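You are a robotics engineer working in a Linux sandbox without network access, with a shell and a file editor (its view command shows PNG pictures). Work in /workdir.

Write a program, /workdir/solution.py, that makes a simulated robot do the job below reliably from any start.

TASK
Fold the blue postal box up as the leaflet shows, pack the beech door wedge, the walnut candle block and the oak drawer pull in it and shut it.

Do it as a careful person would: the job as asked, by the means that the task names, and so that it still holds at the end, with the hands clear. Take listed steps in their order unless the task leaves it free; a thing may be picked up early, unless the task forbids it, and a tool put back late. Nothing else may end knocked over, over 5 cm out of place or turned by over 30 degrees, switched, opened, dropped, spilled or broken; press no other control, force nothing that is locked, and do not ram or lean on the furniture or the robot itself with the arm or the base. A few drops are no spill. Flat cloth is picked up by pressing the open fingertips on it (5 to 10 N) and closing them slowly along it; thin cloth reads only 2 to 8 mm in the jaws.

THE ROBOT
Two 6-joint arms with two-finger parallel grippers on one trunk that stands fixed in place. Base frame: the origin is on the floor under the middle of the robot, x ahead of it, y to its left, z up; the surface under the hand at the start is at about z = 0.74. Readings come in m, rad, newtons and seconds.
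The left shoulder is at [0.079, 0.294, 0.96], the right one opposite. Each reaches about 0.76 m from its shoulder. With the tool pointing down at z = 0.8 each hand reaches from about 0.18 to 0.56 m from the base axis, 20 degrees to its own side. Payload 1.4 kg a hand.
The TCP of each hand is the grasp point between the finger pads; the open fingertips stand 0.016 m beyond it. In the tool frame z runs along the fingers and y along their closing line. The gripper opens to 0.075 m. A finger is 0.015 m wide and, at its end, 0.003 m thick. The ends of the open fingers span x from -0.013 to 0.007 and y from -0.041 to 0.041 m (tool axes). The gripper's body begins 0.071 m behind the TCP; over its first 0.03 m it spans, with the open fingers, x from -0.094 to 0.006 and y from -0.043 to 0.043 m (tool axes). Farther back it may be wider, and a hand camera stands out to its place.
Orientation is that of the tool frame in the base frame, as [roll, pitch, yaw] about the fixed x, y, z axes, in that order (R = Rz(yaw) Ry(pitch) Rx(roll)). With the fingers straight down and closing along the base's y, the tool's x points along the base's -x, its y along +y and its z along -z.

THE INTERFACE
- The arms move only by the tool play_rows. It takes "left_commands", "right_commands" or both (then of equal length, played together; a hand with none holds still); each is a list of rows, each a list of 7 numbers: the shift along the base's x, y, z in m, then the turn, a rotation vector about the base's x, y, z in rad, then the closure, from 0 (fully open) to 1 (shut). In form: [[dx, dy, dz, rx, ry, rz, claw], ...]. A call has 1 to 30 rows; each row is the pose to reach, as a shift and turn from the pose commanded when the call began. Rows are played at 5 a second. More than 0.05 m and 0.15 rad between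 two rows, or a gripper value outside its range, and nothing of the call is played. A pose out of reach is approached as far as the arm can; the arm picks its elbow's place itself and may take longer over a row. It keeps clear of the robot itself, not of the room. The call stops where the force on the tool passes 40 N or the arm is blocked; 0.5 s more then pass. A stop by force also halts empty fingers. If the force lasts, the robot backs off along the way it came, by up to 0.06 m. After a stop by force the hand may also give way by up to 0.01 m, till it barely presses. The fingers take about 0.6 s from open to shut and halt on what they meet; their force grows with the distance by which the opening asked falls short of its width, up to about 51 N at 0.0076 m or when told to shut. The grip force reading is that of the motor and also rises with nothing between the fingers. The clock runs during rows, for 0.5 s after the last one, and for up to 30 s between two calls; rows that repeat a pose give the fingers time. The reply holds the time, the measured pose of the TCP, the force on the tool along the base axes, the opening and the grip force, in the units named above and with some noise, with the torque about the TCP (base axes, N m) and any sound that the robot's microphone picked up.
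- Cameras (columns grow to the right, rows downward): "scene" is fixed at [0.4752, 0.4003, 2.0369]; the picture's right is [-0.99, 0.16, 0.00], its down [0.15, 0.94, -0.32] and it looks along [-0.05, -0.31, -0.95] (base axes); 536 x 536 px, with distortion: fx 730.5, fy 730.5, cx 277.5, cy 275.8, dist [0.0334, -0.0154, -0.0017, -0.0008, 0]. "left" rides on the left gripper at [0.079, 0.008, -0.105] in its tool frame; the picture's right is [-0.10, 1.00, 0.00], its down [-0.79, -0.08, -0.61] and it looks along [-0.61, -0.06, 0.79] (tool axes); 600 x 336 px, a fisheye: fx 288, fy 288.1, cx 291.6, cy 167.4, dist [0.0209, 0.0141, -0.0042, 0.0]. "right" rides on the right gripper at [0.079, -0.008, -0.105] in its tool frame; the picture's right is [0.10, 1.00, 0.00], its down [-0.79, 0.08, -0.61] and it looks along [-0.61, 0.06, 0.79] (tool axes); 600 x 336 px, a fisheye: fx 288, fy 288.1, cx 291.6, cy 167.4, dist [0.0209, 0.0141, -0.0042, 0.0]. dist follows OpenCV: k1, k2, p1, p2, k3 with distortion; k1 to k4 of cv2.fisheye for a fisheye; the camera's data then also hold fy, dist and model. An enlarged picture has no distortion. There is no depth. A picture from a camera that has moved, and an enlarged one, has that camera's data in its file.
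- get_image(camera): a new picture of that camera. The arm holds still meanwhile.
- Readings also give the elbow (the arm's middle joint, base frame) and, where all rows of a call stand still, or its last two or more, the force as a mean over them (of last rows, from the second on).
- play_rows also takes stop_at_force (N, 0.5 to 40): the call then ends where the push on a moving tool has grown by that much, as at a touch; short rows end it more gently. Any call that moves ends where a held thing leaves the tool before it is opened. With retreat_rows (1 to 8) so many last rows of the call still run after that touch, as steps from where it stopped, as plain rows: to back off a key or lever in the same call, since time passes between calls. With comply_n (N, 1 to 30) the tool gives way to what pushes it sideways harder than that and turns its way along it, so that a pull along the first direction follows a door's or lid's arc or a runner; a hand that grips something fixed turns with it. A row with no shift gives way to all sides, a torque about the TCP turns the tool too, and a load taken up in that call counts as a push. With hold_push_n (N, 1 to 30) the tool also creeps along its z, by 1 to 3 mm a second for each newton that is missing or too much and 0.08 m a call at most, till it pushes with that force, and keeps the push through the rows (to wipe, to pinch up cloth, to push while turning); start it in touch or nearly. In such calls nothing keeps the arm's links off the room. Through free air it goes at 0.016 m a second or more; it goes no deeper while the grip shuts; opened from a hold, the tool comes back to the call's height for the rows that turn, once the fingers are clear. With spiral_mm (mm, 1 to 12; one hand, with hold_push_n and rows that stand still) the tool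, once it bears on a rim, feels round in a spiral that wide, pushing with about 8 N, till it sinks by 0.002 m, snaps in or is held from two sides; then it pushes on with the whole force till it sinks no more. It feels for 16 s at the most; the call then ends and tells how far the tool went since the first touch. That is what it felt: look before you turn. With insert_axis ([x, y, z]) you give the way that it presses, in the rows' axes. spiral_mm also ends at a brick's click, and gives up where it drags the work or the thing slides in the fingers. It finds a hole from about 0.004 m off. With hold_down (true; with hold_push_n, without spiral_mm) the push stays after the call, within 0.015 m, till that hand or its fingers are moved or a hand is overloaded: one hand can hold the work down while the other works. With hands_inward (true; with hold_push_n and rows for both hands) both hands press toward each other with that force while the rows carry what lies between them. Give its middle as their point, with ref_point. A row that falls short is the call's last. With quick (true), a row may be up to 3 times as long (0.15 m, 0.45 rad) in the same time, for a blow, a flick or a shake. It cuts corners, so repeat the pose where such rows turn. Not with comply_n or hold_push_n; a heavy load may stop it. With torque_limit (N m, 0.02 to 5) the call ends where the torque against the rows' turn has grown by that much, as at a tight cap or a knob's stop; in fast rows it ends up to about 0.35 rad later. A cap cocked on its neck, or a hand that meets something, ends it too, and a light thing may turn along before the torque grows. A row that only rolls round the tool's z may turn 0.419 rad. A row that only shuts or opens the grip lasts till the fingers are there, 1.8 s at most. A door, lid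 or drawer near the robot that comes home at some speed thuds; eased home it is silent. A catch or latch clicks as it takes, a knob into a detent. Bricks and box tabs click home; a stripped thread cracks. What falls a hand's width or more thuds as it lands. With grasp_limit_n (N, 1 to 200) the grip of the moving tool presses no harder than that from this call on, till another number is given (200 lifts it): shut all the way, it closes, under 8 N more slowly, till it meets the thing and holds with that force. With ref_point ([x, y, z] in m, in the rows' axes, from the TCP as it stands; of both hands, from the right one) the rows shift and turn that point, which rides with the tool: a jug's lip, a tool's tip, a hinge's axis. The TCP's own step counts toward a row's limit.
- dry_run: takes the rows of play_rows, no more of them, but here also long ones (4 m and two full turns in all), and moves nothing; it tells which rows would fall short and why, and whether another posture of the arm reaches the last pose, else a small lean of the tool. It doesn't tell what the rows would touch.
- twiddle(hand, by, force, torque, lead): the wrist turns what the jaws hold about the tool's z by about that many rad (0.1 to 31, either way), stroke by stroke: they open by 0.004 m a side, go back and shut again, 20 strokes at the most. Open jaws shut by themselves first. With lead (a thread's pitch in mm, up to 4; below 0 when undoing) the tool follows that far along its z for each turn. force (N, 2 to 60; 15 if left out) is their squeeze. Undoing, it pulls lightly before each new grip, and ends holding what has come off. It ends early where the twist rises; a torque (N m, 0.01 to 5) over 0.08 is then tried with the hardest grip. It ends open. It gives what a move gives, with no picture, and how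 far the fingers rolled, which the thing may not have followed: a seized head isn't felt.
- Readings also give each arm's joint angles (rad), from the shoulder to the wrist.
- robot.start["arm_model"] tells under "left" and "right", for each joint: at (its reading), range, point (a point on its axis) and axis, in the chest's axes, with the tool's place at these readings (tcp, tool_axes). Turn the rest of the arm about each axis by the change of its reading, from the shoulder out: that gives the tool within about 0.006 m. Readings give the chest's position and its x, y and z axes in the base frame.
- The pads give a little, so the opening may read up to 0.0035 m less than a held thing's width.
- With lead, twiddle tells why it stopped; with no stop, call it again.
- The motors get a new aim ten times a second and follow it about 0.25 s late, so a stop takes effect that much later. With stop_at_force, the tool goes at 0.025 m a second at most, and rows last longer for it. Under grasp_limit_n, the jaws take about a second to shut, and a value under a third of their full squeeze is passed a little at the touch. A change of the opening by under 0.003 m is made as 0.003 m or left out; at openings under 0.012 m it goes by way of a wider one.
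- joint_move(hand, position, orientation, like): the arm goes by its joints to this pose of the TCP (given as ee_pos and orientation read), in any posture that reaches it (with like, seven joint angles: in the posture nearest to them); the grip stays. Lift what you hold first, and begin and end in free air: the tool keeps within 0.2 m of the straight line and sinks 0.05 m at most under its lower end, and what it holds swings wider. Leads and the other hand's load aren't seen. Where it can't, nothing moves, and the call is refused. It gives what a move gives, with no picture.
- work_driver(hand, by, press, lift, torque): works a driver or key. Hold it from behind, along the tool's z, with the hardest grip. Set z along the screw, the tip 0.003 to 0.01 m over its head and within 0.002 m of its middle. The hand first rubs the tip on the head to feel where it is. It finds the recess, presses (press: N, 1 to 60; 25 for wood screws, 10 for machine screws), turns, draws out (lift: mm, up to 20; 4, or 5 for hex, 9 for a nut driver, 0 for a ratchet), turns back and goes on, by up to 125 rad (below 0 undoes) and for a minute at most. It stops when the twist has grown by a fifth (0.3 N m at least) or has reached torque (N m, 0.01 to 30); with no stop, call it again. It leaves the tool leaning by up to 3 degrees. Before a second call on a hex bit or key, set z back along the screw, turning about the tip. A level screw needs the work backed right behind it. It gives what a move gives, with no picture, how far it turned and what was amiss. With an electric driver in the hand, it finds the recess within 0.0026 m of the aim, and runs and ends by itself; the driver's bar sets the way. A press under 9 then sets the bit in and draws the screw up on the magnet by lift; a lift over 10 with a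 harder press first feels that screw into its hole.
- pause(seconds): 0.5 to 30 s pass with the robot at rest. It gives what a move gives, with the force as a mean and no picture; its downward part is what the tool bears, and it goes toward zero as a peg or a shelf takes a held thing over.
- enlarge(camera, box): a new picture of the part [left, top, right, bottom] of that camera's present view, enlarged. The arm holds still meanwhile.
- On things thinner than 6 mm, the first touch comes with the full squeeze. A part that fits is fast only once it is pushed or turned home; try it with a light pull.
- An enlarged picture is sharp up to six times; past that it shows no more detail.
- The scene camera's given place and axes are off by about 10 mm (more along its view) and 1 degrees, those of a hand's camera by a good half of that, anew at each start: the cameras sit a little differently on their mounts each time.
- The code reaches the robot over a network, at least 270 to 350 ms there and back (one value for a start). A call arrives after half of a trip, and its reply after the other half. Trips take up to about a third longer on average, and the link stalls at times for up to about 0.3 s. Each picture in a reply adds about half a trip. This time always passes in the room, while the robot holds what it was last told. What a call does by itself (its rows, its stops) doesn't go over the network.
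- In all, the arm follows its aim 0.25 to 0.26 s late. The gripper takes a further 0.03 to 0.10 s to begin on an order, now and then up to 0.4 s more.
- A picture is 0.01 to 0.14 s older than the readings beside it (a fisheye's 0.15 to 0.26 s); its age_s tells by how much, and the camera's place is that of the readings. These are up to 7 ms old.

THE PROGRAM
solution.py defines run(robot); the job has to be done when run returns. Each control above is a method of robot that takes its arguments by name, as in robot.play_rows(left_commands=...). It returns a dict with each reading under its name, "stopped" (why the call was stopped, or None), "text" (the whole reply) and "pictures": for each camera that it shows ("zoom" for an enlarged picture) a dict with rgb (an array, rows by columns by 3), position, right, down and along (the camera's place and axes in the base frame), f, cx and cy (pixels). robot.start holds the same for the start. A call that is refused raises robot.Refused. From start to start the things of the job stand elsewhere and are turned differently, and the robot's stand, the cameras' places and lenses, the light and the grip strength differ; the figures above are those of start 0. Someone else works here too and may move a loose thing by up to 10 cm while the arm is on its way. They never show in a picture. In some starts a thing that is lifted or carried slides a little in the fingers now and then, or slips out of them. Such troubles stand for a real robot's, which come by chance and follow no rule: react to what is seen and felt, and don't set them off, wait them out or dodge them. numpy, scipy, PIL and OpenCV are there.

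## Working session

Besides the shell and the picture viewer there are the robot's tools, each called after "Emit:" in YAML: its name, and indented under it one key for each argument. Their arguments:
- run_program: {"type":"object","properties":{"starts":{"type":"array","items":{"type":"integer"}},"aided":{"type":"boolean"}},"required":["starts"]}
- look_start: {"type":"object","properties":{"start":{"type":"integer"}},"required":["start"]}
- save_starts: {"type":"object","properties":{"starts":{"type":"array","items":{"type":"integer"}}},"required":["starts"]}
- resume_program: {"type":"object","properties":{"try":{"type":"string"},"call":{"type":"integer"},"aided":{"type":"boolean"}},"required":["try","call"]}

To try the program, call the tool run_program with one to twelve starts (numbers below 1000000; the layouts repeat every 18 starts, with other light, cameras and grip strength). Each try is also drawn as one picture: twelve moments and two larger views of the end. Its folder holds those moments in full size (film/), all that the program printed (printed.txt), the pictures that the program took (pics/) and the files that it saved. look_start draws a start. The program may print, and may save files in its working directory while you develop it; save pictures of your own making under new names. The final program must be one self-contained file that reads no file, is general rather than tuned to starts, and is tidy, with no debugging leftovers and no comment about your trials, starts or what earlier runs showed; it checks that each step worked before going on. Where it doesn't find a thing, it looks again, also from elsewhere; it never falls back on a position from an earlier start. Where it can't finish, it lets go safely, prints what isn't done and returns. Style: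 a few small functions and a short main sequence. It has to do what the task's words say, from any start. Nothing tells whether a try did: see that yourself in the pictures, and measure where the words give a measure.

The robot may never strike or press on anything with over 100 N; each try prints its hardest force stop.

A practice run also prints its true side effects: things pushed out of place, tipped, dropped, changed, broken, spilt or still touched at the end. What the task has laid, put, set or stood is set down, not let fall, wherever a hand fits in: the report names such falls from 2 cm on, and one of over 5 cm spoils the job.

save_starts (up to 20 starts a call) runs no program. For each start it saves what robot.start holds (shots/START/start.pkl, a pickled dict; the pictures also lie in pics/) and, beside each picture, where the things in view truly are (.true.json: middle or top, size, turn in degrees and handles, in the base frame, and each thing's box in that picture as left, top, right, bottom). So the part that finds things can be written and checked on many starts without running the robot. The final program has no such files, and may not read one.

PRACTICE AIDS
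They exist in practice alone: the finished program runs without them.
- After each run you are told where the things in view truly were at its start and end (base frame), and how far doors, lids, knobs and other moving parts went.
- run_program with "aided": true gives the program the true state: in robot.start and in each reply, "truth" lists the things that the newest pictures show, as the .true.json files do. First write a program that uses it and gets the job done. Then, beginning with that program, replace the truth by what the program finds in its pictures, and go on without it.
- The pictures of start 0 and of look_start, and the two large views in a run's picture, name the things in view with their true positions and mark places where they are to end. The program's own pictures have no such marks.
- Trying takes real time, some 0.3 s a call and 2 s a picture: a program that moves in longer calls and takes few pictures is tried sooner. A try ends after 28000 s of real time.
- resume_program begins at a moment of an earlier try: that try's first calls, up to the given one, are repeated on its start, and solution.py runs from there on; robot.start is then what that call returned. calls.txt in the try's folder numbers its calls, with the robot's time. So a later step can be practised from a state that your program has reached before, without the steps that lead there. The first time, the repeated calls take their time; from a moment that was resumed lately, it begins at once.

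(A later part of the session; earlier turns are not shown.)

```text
truly, at the end (base frame, m): blue postal box middle [0.398, -0.174, 0.742], turned 155.0 degrees; beech door wedge middle [0.664, -0.032, 0.754], turned -19.0 degrees; blue postal box inside top [0.397, -0.175, 0.743], turned 155.0 degrees; walnut candle block middle [0.533, 0.073, 0.754], turned -71.0 degrees; oak drawer pull middle [0.362, 0.104, 0.754], turned -23.0 degrees; blue postal box left back ear middle [0.435, -0.309, 0.767], turned to -0.3 degrees (shut 90.0, open 0.0); blue postal box right front ear middle [0.361, -0.037, 0.767], turned to -0.2 degrees (shut 90.0, open 0.0); blue postal box back wall middle [0.352, -0.271, 0.742], turned to 0.0 degrees (shut 90.0, open 0.0); blue postal box inner wall middle [0.468, -0.025, 0.742], turned to 0.2 degrees (shut 90.0, open 0.0); blue postal box wall top middle [0.456, -0.05, 0.742], turned to -0.2 degrees (shut 90.0, open 0.0); blue postal box left side middle [0.48, -0.213, 0.767], turned to 79.6 degrees (shut 90.0, open 0.0); blue postal box front wall middle [0.444, -0.077, 0.742], turned to -0.0 degrees (shut 90.0, open 0.0); blue postal box right back ear middle [0.27, -0.231, 0.767], turned to -0.2 degrees (shut 90.0, open 0.0); blue postal box lid middle [0.309, -0.363, 0.742], turned to -0.0 degrees (shut 90.0, open 0.0); blue postal box right side middle [0.315, -0.135, 0.767], turned to 79.3 degrees (shut 90.0, open 0.0); blue postal box left lid wing middle [0.399, -0.409, 0.742], turned to -0.0 degrees (shut 90.0, open 0.0)
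truly, parts that move: blue postal box back wall turns from 90 (shut) to 0 (open) degrees: -0 at the start, -0 to 0.2 on the way, 0 at the end; blue postal box right back ear turns from 90 (shut) to 0 (open) degrees: 0 at the start, -4.3 to 0 on the way, -0.2 at the end; blue postal box right side turns from 90 (shut) to 0 (open) degrees: -0 at the start, -0 to 136.7 on the way, 79.3 at the end; blue postal box lid turns from 90 (shut) to 0 (open) degrees: -0 at the start, -0.2 to -0 on the way, -0 at the end; blue postal box right lid wing turns from 90 (shut) to 0 (open) degrees: 0 at the start, 0 to 0 on the way, -0 at the end; blue postal box left back ear turns from 90 (shut) to 0 (open) degrees: 0 at the start, -3.1 to 0.2 on the way, -0.3 at the end; blue postal box left side turns from 90 (shut) to 0 (open) degrees: -0 at the start, -0 to 136 on the way, 79.6 at the end; blue postal box front wall turns from 90 (shut) to 0 (open) degrees: -0 at the start, -0.1 to 0.8 on the way, -0 at the end

start 8: the program ran to its end; ended at 2287 s after 854 calls; force stops 0; side effects: none; picture: runs/059_start8/film.png
truly, at the start (base frame, m): blue postal box middle [0.375, -0.195, 0.741], turned 119.0 degrees; beech door wedge middle [0.622, -0.089, 0.754], turned -160.0 degrees; blue postal box inside top [0.374, -0.195, 0.743], turned 119.0 degrees; walnut candle block middle [0.384, 0.106, 0.754], turned -102.0 degrees; oak drawer pull middle [0.486, 0.163, 0.754], turned 137.0 degrees; blue postal box back wall middle [0.281, -0.246, 0.741], turned to -0.0 degrees (shut 90.0, open 0.0); blue postal box right front ear middle [0.415, -0.045, 0.741], turned to -0.0 degrees (shut 90.0, open 0.0); blue postal box right side middle [0.321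, -0.096, 0.741], turned to 0.0 degrees (shut 90.0, open 0.0); blue postal box left side middle [0.429, -0.293, 0.741], turned to 0.0 degrees (shut 90.0, open 0.0); blue postal box right back ear middle [0.227, -0.148, 0.741], turned to 0.0 degrees (shut 90.0, open 0.0); blue postal box left back ear middle [0.336, -0.344, 0.741], turned to 0.0 degrees (shut 90.0, open 0.0); blue postal box lid middle [0.192, -0.296, 0.741], turned to 0.0 degrees (shut 90.0, open 0.0); blue postal box front wall middle [0.469, -0.143, 0.741], turned to -0.0 degrees (shut 90.0, open 0.0); blue postal box wall top middle [0.494, -0.129, 0.741], turned to -0.0 degrees (shut 90.0, open 0.0); blue postal box right lid wing middle [0.14, -0.208, 0.741], turned to 0.0 degrees (shut 90.0, open 0.0); blue postal box left lid wing middle [0.238, -0.386, 0.741], turned to 0.0 degrees (shut 90.0, open 0.0)
truly, at the end (base frame, m): blue postal box middle [0.359, -0.182, 0.742], turned 121.0 degrees; beech door wedge middle [0.622, -0.089, 0.754], turned -160.0 degrees; blue postal box inside top [0.357, -0.183, 0.743], turned 121.0 degrees; walnut candle block middle [0.384, 0.106, 0.754], turned -102.0 degrees; oak drawer pull middle [0.486, 0.163, 0.754], turned 137.0 degrees; blue postal box left front ear middle [0.498, -0.204, 0.767], turned to -0.1 degrees (shut 90.0, open 0.0); blue postal box right front ear middle [0.403, -0.046, 0.766], turned to -0.4 degrees (shut 90.0, open 0.0); blue postal box wall top middle [0.476, -0.112, 0.742], turned to -0.3 degrees (shut 90.0, open 0.0); blue postal box inner wall middle [0.5, -0.097, 0.742], turned to 0.3 degrees (shut 90.0, open 0.0); blue postal box front wall middle [0.451, -0.126, 0.742], turned to -0.0 degrees (shut 90.0, open 0.0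); blue postal box right side middle [0.311, -0.102, 0.766], turned to 75.2 degrees (shut 90.0, open 0.0); blue postal box left side middle [0.406, -0.26, 0.767], turned to 80.7 degrees (shut 90.0, open 0.0); box leaflet middle [0.655, -0.304, 0.873], turned -128.0 degrees; blue postal box right back ear middle [0.219, -0.157, 0.766], turned to -0.0 degrees (shut 90.0, open 0.0); blue postal box back wall middle [0.267, -0.237, 0.741], turned to 0.0 degrees (shut 90.0, open 0.0); blue postal box left back ear middle [0.314, -0.315, 0.767], turned to -0.1 degrees (shut 90.0, open 0.0)
truly, parts that move: blue postal box back wall turns from 90 (shut) to 0 (open) degrees: -0 at the start, -0 to 0.2 on the way, 0 at the end; blue postal box right front ear turns from 90 (shut) to 0 (open) degrees: -0 at the start, -7.8 to -0 on the way, -0.4 at the end; blue postal box right side turns from 90 (shut) to 0 (open) degrees: 0 at the start, 0 to 138.4 on the way, 75.2 at the end; blue postal box left side turns from 90 (shut) to 0 (open) degrees: 0 at the start, 0 to 137.7 on the way, 80.7 at the end; blue postal box right back ear turns from 90 (shut) to 0 (open) degrees: 0 at the start, -7.8 to 0.1 on the way, -0 at the end; blue postal box left back ear turns from 90 (shut) to 0 (open) degrees: 0 at the start, -6.4 to 0.2 on the way, -0.1 at the end; blue postal box lid turns from 90 (shut) to 0 (open) degrees: 0 at the start, -0.1 to 0 on the way, -0 at the end; blue postal box front wall turns from 90 (shut) to 0 (open) degrees: -0 at the start, -0.1 to 0.5 on the way, -0 at the end

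start 9: the program ran to its end; ended at 2168 s after 800 calls; force stops 0; side effects: none; picture: runs/059_start9/film.png
truly, at the start (base frame, m): blue postal box middle [0.363, -0.183, 0.741], turned -146.0 degrees; beech door wedge middle [0.443, 0.173, 0.754], turned 166.0 degrees; blue postal box inside top [0.364, -0.185, 0.743], turned -146.0 degrees; walnut candle block middle [0.563, -0.005, 0.754], turned -55.0 degrees; oak drawer pull middle [0.343, 0.07, 0.754], turned -169.0 degrees; blue postal box right side middle [0.271, -0.247, 0.741], turned to -0.0 degrees (shut 90.0, open 0.0); blue postal box back wall middle [0.424, -0.272, 0.741], turned to -0.0 degrees (shut 90.0, open 0.0); blue postal box front wall middle [0.303, -0.095, 0.741], turned to -0.0 degrees (shut 90.0, open 0.0); blue postal box right back ear middle [0.331, -0.335, 0.741], turned to 0.0 degrees (shut 90.0, open 0.0); blue postal box right front ear middle [0.21, -0.158, 0.741], turned to -0.0 degrees (shut 90.0, open 0.0); blue postal box left front ear middle [0.395, -0.031, 0.741], turned to -0.0 degrees (shut 90.0, open 0.0); blue postal box inner wall middle [0.27, -0.047, 0.741], turned to -0.0 degrees (shut 90.0, open 0.0); blue postal box wall top middle [0.286, -0.071, 0.741], turned to -0.0 degrees (shut 90.0, open 0.0); blue postal box left side middle [0.456, -0.12, 0.741], turned to 0.0 degrees (shut 90.0, open 0.0); blue postal box left back ear middle [0.516, -0.208, 0.741], turned to 0.0 degrees (shut 90.0, open 0.0); blue postal box lid middle [0.482, -0.356, 0.741], turned to 0.0 degrees (shut 90.0, open 0.0)
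truly, at the end (base frame, m): blue postal box middle [0.406, -0.183, 0.742], turned -172.0 degrees; beech door wedge middle [0.443, 0.173, 0.754], turned 166.0 degrees; blue postal box inside top [0.406, -0.185, 0.743], turned -172.0 degrees; walnut candle block middle [0.563, -0.005, 0.754], turned -55.0 degrees; oak drawer pull middle [0.343, 0.07, 0.754], turned -169.0 degrees; blue postal box left back ear middle [0.513, -0.276, 0.766], turned to -0.6 degrees (shut 90.0, open 0.0); blue postal box inner wall middle [0.383, -0.02, 0.741], turned to 0.1 degrees (shut 90.0, open 0.0); blue postal box back wall middle [0.421, -0.289, 0.741], turned to 0.0 degrees (shut 90.0, open 0.0); blue postal box wall top middle [0.387, -0.048, 0.742], turned to -0.1 degrees (shut 90.0, open 0.0); blue postal box right front ear middle [0.301, -0.089, 0.767], turned to -0.2 degrees (shut 90.0, open 0.0); blue postal box left side middle [0.498, -0.17, 0.766], turned to 75.6 degrees (shut 90.0, open 0.0); blue postal box front wall middle [0.391, -0.077, 0.742], turned to -0.0 degrees (shut 90.0, open 0.0); blue postal box right back ear middle [0.331, -0.301, 0.767], turned to -0.2 degrees (shut 90.0, open 0.0); blue postal box lid middle [0.435, -0.39, 0.741], turned to 0.0 degrees (shut 90.0, open 0.0); blue postal box left lid wing middle [0.536, -0.379, 0.742], turned to 0.0 degrees (shut 90.0, open 0.0); blue postal box left front ear middle [0.483, -0.064, 0.766], turned to -0.1 degrees (shut 90.0, open 0.0)
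truly, parts that move: blue postal box right side turns from 90 (shut) to 0 (open) degrees: -0 at the start, -0 to 137 on the way, 80.2 at the end; blue postal box back wall turns from 90 (shut) to 0 (open) degrees: -0 at the start, -0.3 to 0.2 on the way, 0 at the end; blue postal box front wall turns from 90 (shut) to 0 (open) degrees: -0 at the start, -0.1 to 0.6 on the way, -0 at the end; blue postal box right back ear turns from 90 (shut) to 0 (open) degrees: 0 at the start, -5 to 0.4 on the way, -0.2 at the end; blue postal box right front ear turns from 90 (shut) to 0 (open) degrees: -0 at the start, -5 to 0.1 on the way, -0.2 at the end; blue postal box left front ear turns from 90 (shut) to 0 (open) degrees: -0 at the start, -6.8 to -0 on the way, -0.1 at the end; blue postal box inner wall turns from 90 (shut) to 0 (open) degrees: -0 at the start, -0 to 0.2 on the way, 0.1 at the end; blue postal box wall top turns from 90 (shut) to 0 (open) degrees: -0 at the start, -0.2 to -0 on the way, -0.1 at the end

start 12: the program ran to its end; ended at 2212 s after 786 calls; force stops 0; side effects: none; picture: runs/059_start12/film.png
truly, at the start (base frame, m): blue postal box middle [0.518, -0.247, 0.741], turned 163.0 degrees; beech door wedge middle [0.759, -0.153, 0.754], turned 9.0 degrees; blue postal box inside top [0.518, -0.249, 0.743], turned 163.0 degrees; walnut candle block middle [0.694, -0.04, 0.754], turned -117.0 degrees; oak drawer pull middle [0.542, 0.056, 0.754], turned -92.0 degrees; blue postal box right side middle [0.411, -0.214, 0.741], turned to 0.0 degrees (shut 90.0, open 0.0); blue postal box right back ear middle [0.379, -0.316, 0.741], turned to 0.0 degrees (shut 90.0, open 0.0); blue postal box right front ear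 middle [0.443, -0.111, 0.741], turned to -0.0 degrees (shut 90.0, open 0.0); blue postal box right lid wing middle [0.358, -0.42, 0.741], turned to 0.0 degrees (shut 90.0, open 0.0); blue postal box back wall middle [0.486, -0.35, 0.741], turned to -0.0 degrees (shut 90.0, open 0.0); blue postal box front wall middle [0.55, -0.145, 0.741], turned to -0.0 degrees (shut 90.0, open 0.0); blue postal box wall top middle [0.559, -0.117, 0.741], turned to -0.0 degrees (shut 90.0, open 0.0); blue postal box lid middle [0.456, -0.447, 0.741], turned to 0.0 degrees (shut 90.0, open 0.0); blue postal box inner wall middle [0.567, -0.09, 0.741], turned to -0.0 degrees (shut 90.0, open 0.0); blue postal box left side middle [0.625, -0.281, 0.741], turned to 0.0 degrees (shut 90.0, open 0.0); blue postal box left back ear middle [0.593, -0.383, 0.741], turned to 0.0 degrees (shut 90.0, open 0.0)
truly, at the end (base frame, m): blue postal box middle [0.421, -0.18, 0.742], turned 151.0 degrees; beech door wedge middle [0.759, -0.153, 0.754], turned 9.0 degrees; blue postal box inside top [0.421, -0.181, 0.743], turned 151.0 degrees; walnut candle block middle [0.694, -0.04, 0.754], turned -117.0 degrees; oak drawer pull middle [0.572, 0.007, 0.754], turned -97.0 degrees; blue postal box left back ear middle [0.449, -0.318, 0.766], turned to -0.4 degrees (shut 90.0, open 0.0); blue postal box right front ear middle [0.394, -0.041, 0.766], turned to -0.1 degrees (shut 90.0, open 0.0); blue postal box inner wall middle [0.502, -0.036, 0.742], turned to 0.2 degrees (shut 90.0, open 0.0); blue postal box back wall middle [0.369, -0.273, 0.741], turned to 0.0 degrees (shut 90.0, open 0.0); blue postal box wall top middle [0.488, -0.061, 0.742], turned to -0.2 degrees (shut 90.0, open 0.0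); blue postal box left side middle [0.501, -0.225, 0.767], turned to 78.3 degrees (shut 90.0, open 0.0); blue postal box front wall middle [0.474, -0.086, 0.742], turned to -0.0 degrees (shut 90.0, open 0.0); blue postal box right back ear middle [0.289, -0.227, 0.766], turned to -0.1 degrees (shut 90.0, open 0.0); blue postal box lid middle [0.319, -0.362, 0.741], turned to 0.0 degrees (shut 90.0, open 0.0); blue postal box left lid wing middle [0.406, -0.415, 0.742], turned to 0.0 degrees (shut 90.0, open 0.0); blue postal box right side middle [0.341, -0.134, 0.767], turned to 77.4 degrees (shut 90.0, open 0.0)
truly, parts that move: blue postal box right side turns from 90 (shut) to 0 (open) degrees: 0 at the start, 0 to 133.5 on the way, 77.4 at the end; blue postal box right back ear turns from 90 (shut) to 0 (open) degrees: 0 at the start, -0.2 to 0.1 on the way, -0.1 at the end; blue postal box right front ear turns from 90 (shut) to 0 (open) degrees: -0 at the start, -0.2 to -0 on the way, -0.1 at the end; blue postal box right lid wing turns from 90 (shut) to 0 (open) degrees: 0 at the start, 0 to 0.1 on the way, 0 at the end; blue postal box back wall turns from 90 (shut) to 0 (open) degrees: -0 at the start, -0 to 0.4 on the way, 0 at the end; blue postal box front wall turns from 90 (shut) to 0 (open) degrees: -0 at the start, -0 to 0.6 on the way, -0 at the end; blue postal box wall top turns from 90 (shut) to 0 (open) degrees: -0 at the start, -0.2 to -0 on the way, -0.2 at the end; blue postal box lid turns from 90 (shut) to 0 (open) degrees: 0 at the start, -0.5 to 0 on the way, 0 at the end

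start 13: the program ran to its end; ended at 2136 s after 769 calls; force stops 1, the hardest at 40 N; side effects: none; picture: runs/059_start13/film.png
truly, at the start (base frame, m): blue postal box middle [0.347, -0.127, 0.741], turned 121.0 degrees; beech door wedge middle [0.519, 0.201, 0.754], turned 113.0 degrees; blue postal box inside top [0.345, -0.128, 0.743], turned 121.0 degrees; walnut candle block middle [0.481, 0.086, 0.754], turned -85.0 degrees; oak drawer pull middle [0.661, 0.005, 0.754], turned -148.0 degrees; blue postal box back wall middle [0.254, -0.182, 0.741], turned to -0.0 degrees (shut 90.0, open 0.0); blue postal box right side middle [0.29, -0.03, 0.741], turned to 0.0 degrees (shut 90.0, open 0.0); blue postal box right back ear middle [0.198, -0.085, 0.741], turned to 0.0 degrees (shut 90.0, open 0.0); blue postal box left side middle [0.404, -0.224, 0.741], turned to 0.0 degrees (shut 90.0, open 0.0); blue postal box front wall middle [0.439, -0.072, 0.741], turned to -0.0 degrees (shut 90.0, open 0.0); blue postal box left back ear middle [0.312, -0.278, 0.741], turned to 0.0 degrees (shut 90.0, open 0.0); blue postal box right front ear middle [0.382, 0.024, 0.741], turned to -0.0 degrees (shut 90.0, open 0.0); blue postal box wall top middle [0.464, -0.058, 0.741], turned to -0.0 degrees (shut 90.0, open 0.0); blue postal box lid middle [0.167, -0.233, 0.741], turned to 0.0 degrees (shut 90.0, open 0.0); blue postal box left front ear middle [0.496, -0.169, 0.741], turned to -0.0 degrees (shut 90.0, open 0.0); blue postal box right lid wing middle [0.112, -0.147, 0.741], turned to 0.0 degrees (shut 90.0, open 0.0)
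truly, at the end (base frame, m): blue postal box middle [0.34, -0.128, 0.742], turned 121.0 degrees; beech door wedge middle [0.519, 0.201, 0.754], turned 113.0 degrees; blue postal box inside top [0.338, -0.129, 0.743], turned 121.0 degrees; walnut candle block middle [0.481, 0.086, 0.754], turned -85.0 degrees; oak drawer pull middle [0.661, 0.005, 0.754], turned -148.0 degrees; blue postal box left front ear middle [0.48, -0.153, 0.766], turned to -0.0 degrees (shut 90.0, open 0.0); blue postal box right front ear middle [0.386, 0.005, 0.767], turned to -0.1 degrees (shut 90.0, open 0.0); blue postal box right side middle [0.293, -0.05, 0.767], turned to 79.2 degrees (shut 90.0, open 0.0); blue postal box front wall middle [0.432, -0.074, 0.742], turned to -0.0 degrees (shut 90.0, open 0.0); blue postal box wall top middle [0.457, -0.059, 0.742], turned to -0.2 degrees (shut 90.0, open 0.0); blue postal box inner wall middle [0.481, -0.044, 0.741], turned to 0.2 degrees (shut 90.0, open 0.0); blue postal box left side middle [0.387, -0.208, 0.766], turned to 76.4 degrees (shut 90.0, open 0.0); blue postal box right back ear middle [0.201, -0.105, 0.767], turned to -0.0 degrees (shut 90.0, open 0.0); box leaflet middle [0.619, -0.311, 0.873], turned -151.0 degrees; blue postal box back wall middle [0.248, -0.183, 0.742], turned to 0.0 degrees (shut 90.0, open 0.0); blue postal box left back ear middle [0.295, -0.263, 0.766], turned to 0.0 degrees (shut 90.0, open 0.0)
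truly, parts that move: blue postal box back wall turns from 90 (shut) to 0 (open) degrees: -0 at the start, -0 to 0.2 on the way, 0 at the end; blue postal box right side turns from 90 (shut) to 0 (open) degrees: 0 at the start, 0 to 138.3 on the way, 79.2 at the end; blue postal box right back ear turns from 90 (shut) to 0 (open) degrees: 0 at the start, -7.7 to 0.1 on the way, -0 at the end; blue postal box left side turns from 90 (shut) to 0 (open) degrees: 0 at the start, 0 to 131.1 on the way, 76.4 at the end; blue postal box front wall turns from 90 (shut) to 0 (open) degrees: -0 at the start, -0.1 to 0.5 on the way, -0 at the end; blue postal box left back ear turns from 90 (shut) to 0 (open) degrees: 0 at the start, 0 to 0.3 on the way, 0 at the end; blue postal box right front ear turns from 90 (shut) to 0 (open) degrees: -0 at the start, -7.7 to -0 on the way, -0.1 at the end; blue postal box wall top turns from 90 (shut) to 0 (open) degrees: -0 at the start, -0.3 to -0 on the way, -0.2 at the end
```

```bash
cd /workdir; cat my/g.sh my/p.sh; grep -n "STEP\|CHECKPOINT\|FAILED\|PRINT" runs/059_start4/log.txt | cut -c1-200; awk '/STEP 2/{f=1} f{print; n++} n>24{exit}' runs/059_start4/log.txt | cut -c1-220
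```

```text
#!/bin/bash
# usage: g.sh nruns pattern [width] [tail]
for d in $(ls -d /workdir/runs/* | sort | tail -$1); do echo "== $(basename $d)"; grep -E "$2" $d/log.txt | sed -e 's/np.float64//g; s/array//g; s/  */ /g; s/\[ /[/g' | cut -c1-${3:-200} | tail -${4:-60}; done
#!/bin/bash
# usage: p.sh dir from to [width] [exclude]
awk -v a=$2 -v b=$3 '{c=substr($1,2)+0} c>=a && c<=b' /workdir/runs/$1/log.txt | grep -Ev "${5:-route|joint_move}" | sed -e 's/np.float64//g; s/array//g; s/  */ /g; s/\[ /[/g; s/ [0-9]*s\]/]/; s/\.0, 0)/)/; s/the force on the tool passed its limit at/force/; s/(the readings.*//; s/share //' | cut -c1-${4:-170}
1:[0 0s] STEP 0 finding the things
106:[55 101s] CHECKPOINT 0 call 55 real 161 box=(365, 217, -168.0, 0)
107:[55 101s] STEP 1 folding the side walls up
183:[137 326s] CHECKPOINT 1 call 137 real 479 side+=81 backE+=-1 frontE+=-1 side-=81 backE-=-1 box=(399, 52, -177.0, 0)
184:[137 326s] STEP 2 folding the ears in
269:[293 781s] PRINT a panel doesn't stay up
356:[455 1249s] PRINT a panel doesn't stay up
443:[617 1718s] PRINT a panel doesn't stay up
530:[779 2188s] PRINT a panel doesn't stay up
531:[779 2188s] FAILED folding the ears in
[137 326s] STEP 2 folding the ears in
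[137 326s] plan ['front ear-'] 0.019 left p[ -94. -122.   75.] cam -91 lean 0 to -180 HOLD p[ -0. 110.   4.] cam -47 lean 12 to 90
[137 326s] route 0 2.318 0.000
[140 331s] look share 0.65 0.1s moved 3 err 1.6 -0.5 -0.1  | 
[142 340s]   at [-47 -81  32] off [ 0 -1  0] flex [-1 -1  2] [0 0 0] F [ 1 -1  2] w44 
[145 352s]   at [-74 -38  29] off [ 1 -2 -3] flex [ 2 -2 -5] [0 0 0] F [-7  3 -2] w3 
[147 361s]   at [-44 -82  74] off [-1 -2 -1] flex [ 0 -2 -2] [0 0 0] F [-1  1 -3] w19 
[150 363s] look share 0.70 0.2s moved 2 err 1.3 -2.0 -0.1  | 
[150 363s] plan ['front ear-'] 0.019 left p[ -94. -122.   75.] cam -91 lean 0 to -180 HOLD p[  0. 110.   4.] cam -47 lean 12 to 90
[150 363s] route 0 1.541 0.000
[153 369s] look share 0.63 0.1s moved 2 err 0.8 -0.5 -0.1  | 
[155 378s]   at [-47 -82  33] off [ 0 -1  1] flex [ 0 -1  2] [0 0 0] F [-1 -1  3] w44 
[158 390s]   at [-76 -38  30] off [-1 -2 -2] flex [ 0 -2 -3] [0 0 0] F [-7  4 -2] w3 
[160 399s]   at [-44 -83  74] off [-1 -2 -1] flex [ 0 -2 -3] [0 0 0] F [-1  1 -4] w20 backE-=0
[163 401s] look share 0.70 0.2s moved 1 err 0.8 -1.3 -0.1  | 
[163 401s] plan ['front ear-'] 0.019 left p[ -94. -122.   75.] cam -90 lean 0 to -180 HOLD p[  0. 110.   4.] cam -47 lean 12 to 90
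[163 401s] route 0 1.538 0.000
[166 407s] look share 0.65 0.1s moved 1 err 1.3 -0.2 -0.1  | 
[168 416s]   at [-48 -82  32] off [-1 -1  0] flex [-1 -1  2] [0 0 0] F [ 0 -1  3] w44 
[171 428s]   at [-75 -38  29] off [ 1 -2 -3] flex [ 1 -2 -4] [0 0 0] F [-7  3 -2] w4 
[173 437s]   at [-44 -83  75] off [-2 -2  0] flex [-1 -2 -2] [0 0 0] F [ 0  0 -4] w19 
[176 439s] look share 0.70 0.2s moved 1 err 1.8 -1.3 -0.1  | 
[176 439s] plan ['front ear-'] 0.019 left p[ -94. -122.   75.] cam -90 lean 0 to -180 HOLD p[ -0. 110.   4.] cam -47 lean 12 to 90
[176 439s] route 0 1.539 0.000
[179 445s] look share 0.65 0.1s moved 1 err 1.0 -0.0 -0.1  | 
```

```bash
cd /workdir; cat src/a_base.py src/f_move.py; sed -n 1,60p src/h_plan.py
```

```text
from collections import namedtuple
from contextlib import suppress
from copy import copy
from functools import partial
from itertools import dropwhile, product

import cv2
import numpy as np
from scipy.ndimage import map_coordinates
from scipy.optimize import least_squares
from scipy.spatial.transform import Rotation

TABLE = 0.74
CARD = 0.003
TIP = 0.018                      # where the fingertips touch, beyond the TCP
JAW = 0.075
X, Y, Z = np.eye(3)
rad = np.radians


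class Failed(Exception):
    """A step of the job can't be done."""


# ---------------------------------------------------------------- poses

def turn(vector):
    return Rotation.from_rotvec(vector).as_matrix()


def turn_of(R):
    return Rotation.from_matrix(R).as_rotvec()


def about(axis, angle):
    """Rotations about the x, y or z axis (0, 1, 2) by an array of angles."""
    i, j = (axis + 1) % 3, (axis + 2) % 3
    R = np.zeros(np.shape(angle) + (3, 3))
    R[..., axis, axis] = 1
    R[..., i, i] = R[..., j, j] = np.cos(angle)
    R[..., j, i] = np.sin(angle)
    R[..., i, j] = -R[..., j, i]
    return R


def pose(R=np.eye(3), p=np.zeros(3)):
    R, p = np.asarray(R, float), np.asarray(p, float)
    T = np.zeros(np.broadcast_shapes(R.shape[:-2], p.shape[:-1]) + (4, 4))
    T[..., :3, :3], T[..., :3, 3], T[..., 3, 3] = R, p, 1
    return T


def small_pose(x):
    return pose(turn(x[3:6]), x[:3])


def flat_pose(x, y, yaw):
    return pose(about(2, yaw), np.stack([x, y, TABLE + 0 * x], -1))


def raised(T, height):
    return pose(p=height * Z) @ T


def backed(T, by):
    return T @ pose(p=-by * Z)


def apply(T, points):
    return np.asarray(points) @ np.swapaxes(T[..., :3, :3], -1, -2) + (T[..., None, :3, 3] if T.ndim > 2 else T[:3, 3])


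def unit(v):
    return v / np.linalg.norm(v, axis=-1, keepdims=True)


def heading(angle):
    return np.stack([np.cos(angle), np.sin(angle), 0 * angle], -1)


def azimuth(v):
    return np.arctan2(v[..., 1], v[..., 0])


def wrap(angle):
    return (angle + np.pi) % (2 * np.pi) - np.pi


def upright(yaw):
    """Fingers down, with the camera's side of the hand toward the heading yaw."""
    return about(2, yaw) @ np.diag([1.0, -1.0, -1.0])


def leaning(yaw, toward, lean):
    """As upright, with the hand's top leant toward a heading."""
    return about(2, toward) @ about(1, lean) @ upright(yaw - toward)


def wrench(push, R=np.eye(3)):
    """A force followed by a torque (none, if only a force is given), turned by R."""
    push = np.asarray(push, float)
    return np.concatenate([push[..., :3] @ R.T, push[..., 3:] @ R.T if push.shape[-1] > 3 else 0 * push], -1)


inv = np.linalg.inv


# ---------------------------------------------------------------- moving

def between(A, B, fractions):
    s = np.asarray(fractions)[:, None]
    return pose(turn(s * turn_of(B[:3, :3] @ A[:3, :3].T)) @ A[:3, :3], A[:3, 3] + s * (B[:3, 3] - A[:3, 3]))


def timed(poses, forces, speed):
    """Poses a row apart along a way through the given ones, and their places among those.

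    A repeated pose lasts a row, and a force is built up gently."""
    lengths = [max(np.linalg.norm(B[:3, 3] - A[:3, 3]) / speed, np.linalg.norm(turn_of(B[:3, :3] @ A[:3, :3].T))
                   / min(0.55, 8 * speed), 0.2 * np.allclose(A, B), 1e-6) for A, B in zip(poses, poses[1:])]
    marks = np.r_[0, np.cumsum(np.maximum(lengths, np.diff(np.sqrt(np.linalg.norm(forces, axis=1) + 1)) / 2.5))]
    steps = np.r_[np.ones(int(np.ceil(marks[-1] * 5 - 0.4))), 0.4]
    times = np.cumsum(steps) / steps.sum() * marks[-1]
    places = np.interp(times, marks, np.arange(len(poses)))
    legs = np.minimum(places.astype(int), len(lengths) - 1)
    return np.array([between(poses[k], poses[k + 1], [s - k])[0] for k, s in zip(legs, places)]), places


def resampled(values, places):
    return np.array([np.interp(places, np.arange(len(values)), column) for column in np.transpose(values)]).T


class Hands:
    """Both arms, moved in true coordinates."""

    def __init__(self, robot):
        self.robot = robot
        self.arms = self.left, self.right = Arm(robot.start, "left"), Arm(robot.start, "right")
        self.clicks, self.astray = 0, set()

    def take(self, reply):
        for arm in self.arms:
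            arm.take(reply)
        self.clicks += str(reply.get("heard", "")).count("click")
        return reply

    def play(self, paths, claws=None, pushes=None, **options):
        """Plays joint paths, a row for each entry, for one arm or both."""
        count = max(len(path) for path in paths.values())
        plans = {}
        for arm, path in paths.items():
            index = np.minimum(np.arange(count), len(path) - 1)
            path = np.asarray(path)[index]
            push = np.broadcast_to((pushes or {}).get(arm, 0.0), (index[-1] + 1, 6))[index]
            aims = np.clip(arm.aims(path) + arm.strain(path, push), *(arm.range + [.004, -.004]).T)
            arm.goal, arm.push = path[-1], push[-1]
            plans[arm] = np.c_[aims, np.broadcast_to((claws or {}).get(arm, arm.claw), index[-1] + 1)[index].clip(0, 1)]
        return self.send(plans, **options)

    def send(self, plans, **options):
        plans = spaced(plans)
        for first in range(0, len(next(iter(plans.values()))), 30):
            part = {arm: plan[first:first + 30] for arm, plan in plans.items()}
            rows = {arm.side + "_commands": arm.rows(plan[:, :6], plan[:, 6]) for arm, plan in part.items()}
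            reply = self.take(self.robot.play_rows(**rows, **options))
            for arm, plan in part.items():
                arm.aim, arm.claw = plan[-1, :6], plan[-1, 6]
            if reply["stopped"] or "out of reach" in reply["text"]:
                self.astray = set(self.arms)
            if reply["stopped"]:
                for arm in self.arms:
                    arm.rest()
                break
        return reply

    def line(self, arm, poses, speed=0.12, width=None, push=np.zeros(3), rest=1, hold=0, **options):
        """Takes the fingertips along straight lines through poses, with an opening and a push at each.

        With hold, the other hand presses down that hard, and against the push."""
        claw = arm.claw if width is None else 1 - np.asarray(width) / JAW
        extras = np.c_[np.broadcast_to(claw, len(poses)), np.broadcast_to(wrench(push), (len(poses), 6))]
        extras = np.vstack([np.r_[arm.claw, arm.push], extras])
        steps, places = timed([arm.tip(arm.goal), *poses], extras[:, 1:4], speed)
        (path, margin), extras = arm.solve(steps), resampled(extras, places)
        if margin[-1] < -0.02:
            raise Failed("a hand can't reach")
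        index = np.minimum(np.arange(len(path) + rest), len(path) - 1)
        paths, pushes = {arm: path[index]}, {arm: extras[index, 1:]}
        if hold:
            other = self.other(arm)
            paths[other], pushes[other] = other.goal + 0 * paths[arm], wrench(pushes[arm][:, :3] * [-0.6, -0.6, 0] - hold * Z)
        return self.play(paths, {arm: extras[index, 0]}, pushes, **options)

    def together(self, ends):
        """Takes both hands at once along short lines, each to a pose with an opening and a push."""
        shares = np.array([0.2, 0.4, 0.6, 0.8, 1, 1])
        return self.play({arm: arm.solve(between(arm.tip(arm.goal), T, shares))[0] for arm, (T, _, _) in ends.items()},
                         {arm: 1 - width / JAW for arm, (_, width, _) in ends.items()},
                         {arm: arm.push + np.outer(shares, push - arm.push) for arm, (_, _, push) in ends.items()})

    def grip(self, arm, width, **options):
        """Opens or shuts the fingers of a hand that stands still."""
        return self.send({arm: np.tile(np.r_[arm.aim, 1 - np.clip(width / JAW, 0, 1)], (2, 1))}, **options)

    def withdraw(self, arm, by):
        """Takes a hand back from what it touches."""
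        T = arm.tip()
        self.line(arm, [T, raised(T, 0.005), backed(raised(T, 0.005), by)], 0.1)

    def swing(self, ways, widths=None):
        """Takes arms through free air by their joints, together, through the given joint angles."""
        ways = {arm: np.vstack([arm.goal, way]) for arm, way in ways.items()}
        fine = np.linspace(0, len(next(iter(ways.values()))) - 1, 121)
        seconds = 1e-6
        for arm, way in ways.items():
            T = arm.read(resampled(way, fine))
            seconds = np.maximum(seconds, np.maximum(
                np.linalg.norm(np.diff(T[:, :3, 3], axis=0), axis=1) / 0.2,
                np.linalg.norm(turn_of(T[1:, :3, :3] @ np.swapaxes(T[:-1, :3, :3], 1, 2)), axis=1) / 0.65))
        steps = np.r_[0.6, np.ones(int(seconds.sum() * 5)), 0.5, 0.2, 0]
        places = np.interp(np.cumsum(steps) / steps.sum() * seconds.sum(), np.r_[0, np.cumsum(seconds)], fine)
        reply = self.play({arm: resampled(way, places) for arm, way in ways.items()},
                          {arm: 1 - width / JAW for arm, width in (widths or {}).items()})
        if reply["stopped"] and "left the tool" not in reply["stopped"]:
            raise Failed("an arm was stopped on its way")
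        for arm in ways:
            self.restate(arm)

    def restate(self, arm):
        """After a stop, tells a hand in free air its aim outright, as the rows only count on from the last one."""
        if arm in self.astray:
            T = arm.read(arm.aim) @ pose(p=-TIP * Z)
            self.take(self.robot.joint_move(hand=arm.side, position=T[:3, 3].tolist(), like=np.insert(arm.aim, 2, 0).tolist(),
                                            orientation=Rotation.from_matrix(T[:3, :3]).as_euler("xyz").tolist()))
            self.astray.remove(arm)

    def other(self, arm):
        return self.left if arm is self.right else self.right

    def settle(self, arm, T, within=0.001, tries=3):
        """Corrects the hand's place in free air till it is within so much of the pose."""
        for _ in range(tries):
            if np.linalg.norm(arm.tip()[:3, 3] - T[:3, 3]) < within:
                break
            self.send({arm: np.tile(np.r_[arm.nudged(arm.solve(T)[0]), arm.claw], (2, 1))})

    def wait(self, seconds):
        self.take(self.robot.pause(seconds=seconds))

    def picture(self, camera):
        return self.take(self.robot.get_image(camera=camera))["pictures"][camera]

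    def enlarged(self, box):
        return self.take(self.robot.enlarge(camera="scene", box=[int(edge) for edge in box]))["pictures"]["zoom"]


def spaced(plans):
    """Puts rows in between wherever a step would be too long for the robot."""
    plans = {arm: np.vstack([np.r_[arm.aim, arm.claw], plan]) for arm, plan in plans.items()}
    need = 0
    for arm, plan in plans.items():
        T = arm.read(plan[:, :6]) @ pose(p=-TIP * Z)
        need = np.maximum.reduce([need + 0 * plan[1:, 0], np.linalg.norm(np.diff(T[:, :3, 3], axis=0), axis=1) / 0.047,
                                  np.linalg.norm(turn_of(T[1:, :3, :3] @ np.swapaxes(T[:-1, :3, :3], 1, 2)), axis=1) / 0.144])
    at = np.concatenate([k + np.arange(1, n + 1) / n for k, n in enumerate(need.astype(int) + 1)])
    return {arm: resampled(plan, at) for arm, plan in plans.items()}


# ---------------------------------------------------------------- planning

Stroke = namedtuple("Stroke", "poses widths pushes speed")      # of the fingertips, in the box's frame
Work = namedtuple("Work", "strokes holds press cost how")       # the other hand may press at one of the holds
Task = namedtuple("Task", "works moving states enough", defaults=((), 0.006))   # states: angles that moving panels pass
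Plan = namedtuple("Plan", "room arm work hold")                 # hold: the other hand's pose in the box's frame
AMPLE = 0.02                                                    # more room than this is no better
HOLD, HOVER = 15.0, 0.06                                        # the holding hand's push, and its height before
HOLD_TURNS = np.array([(yaw, toward, lean) for yaw in rad(np.arange(0, 360, 24)) for lean in rad([12, 30, 45])
                       for toward in rad(np.arange(0, 360, 30 if lean > 0.3 else 90))])


def stroke(frame, R, points, widths, pushes=(0, 0, 0), speed=0.08, side=np.zeros(3)):
    """The pad of the finger on that side (with none, the middle) goes through points of a frame."""
    points = np.atleast_2d(points)
    widths = np.broadcast_to(widths, len(points))
    aside = R[..., 1] * np.sign(R[..., 1] @ side)[..., None] * widths[:, None] / 2
    return Stroke(frame @ pose(R, points - aside), widths, wrench(pushes, frame[:3, :3]) + np.zeros((len(points), 6)), speed)


def chain(*strokes):
    return Stroke(*(np.concatenate([s[k] for s in strokes]) for k in range(3)), strokes[0].speed)


def arc(radius, angles, along=0.0):
    """Points round a crease, in its frame."""
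    angles = np.atleast_1d(angles)
    return np.c_[radius * np.cos(angles), along + 0 * angles, radius * np.sin(angles)]


def corner_drop(R):
    """How far the fingertips' lowest corner lies under their middle."""
    return 0.006 * np.abs(R[..., 2, 0])


def elbow_room(arm, T, width, push, things, panels):
    """The balls of an arm at some poses and at its aims for them, and the room that it has, in m or tens of rad."""
    q, margin = arm.solve(T)
    aim = q + arm.strain(q, push)
    balls, aimed = arm_balls(arm, q, width), arm_balls(arm, aim, width)
    margin = np.minimum.reduce([margin, arm.margin(aim), 2.25 - q[..., 2]])
    card = np.minimum(gaps(balls, panels), over_table(balls))[..., TIPS:].min(-1)
    give = np.linalg.norm(aimed[0][..., 0, :] - balls[0][..., 0, :], axis=-1)
    room = np.minimum.reduce([(margin - 0.03) / 10, card + 0.004, gaps(balls, things).min(-1) - 0.008,
                              gaps(aimed, [CHEST]).min(-1) - 0.008, (0.135 - give) / 2])
    return q, np.stack([balls[0], aimed[0]]), balls[1], room


def presses(points):
    """All the poses in which shut fingers may press on some points."""
    R = leaning(*HOLD_TURNS.T)
    return pose(R, np.array(points)[:, None] + corner_drop(R)[:, None] * Z).reshape(-1, 4, 4)


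def best_hold(arm, box, work, things, table, panels, swept):
    """The best of a work's holds, clear of the balls that the other arm sweeps."""
    down, press = box.T @ work.holds, work.press
    cost = 0.006 * (1 + down[:, 2, 2]) + np.linspace(0, 0.002, len(down))
```

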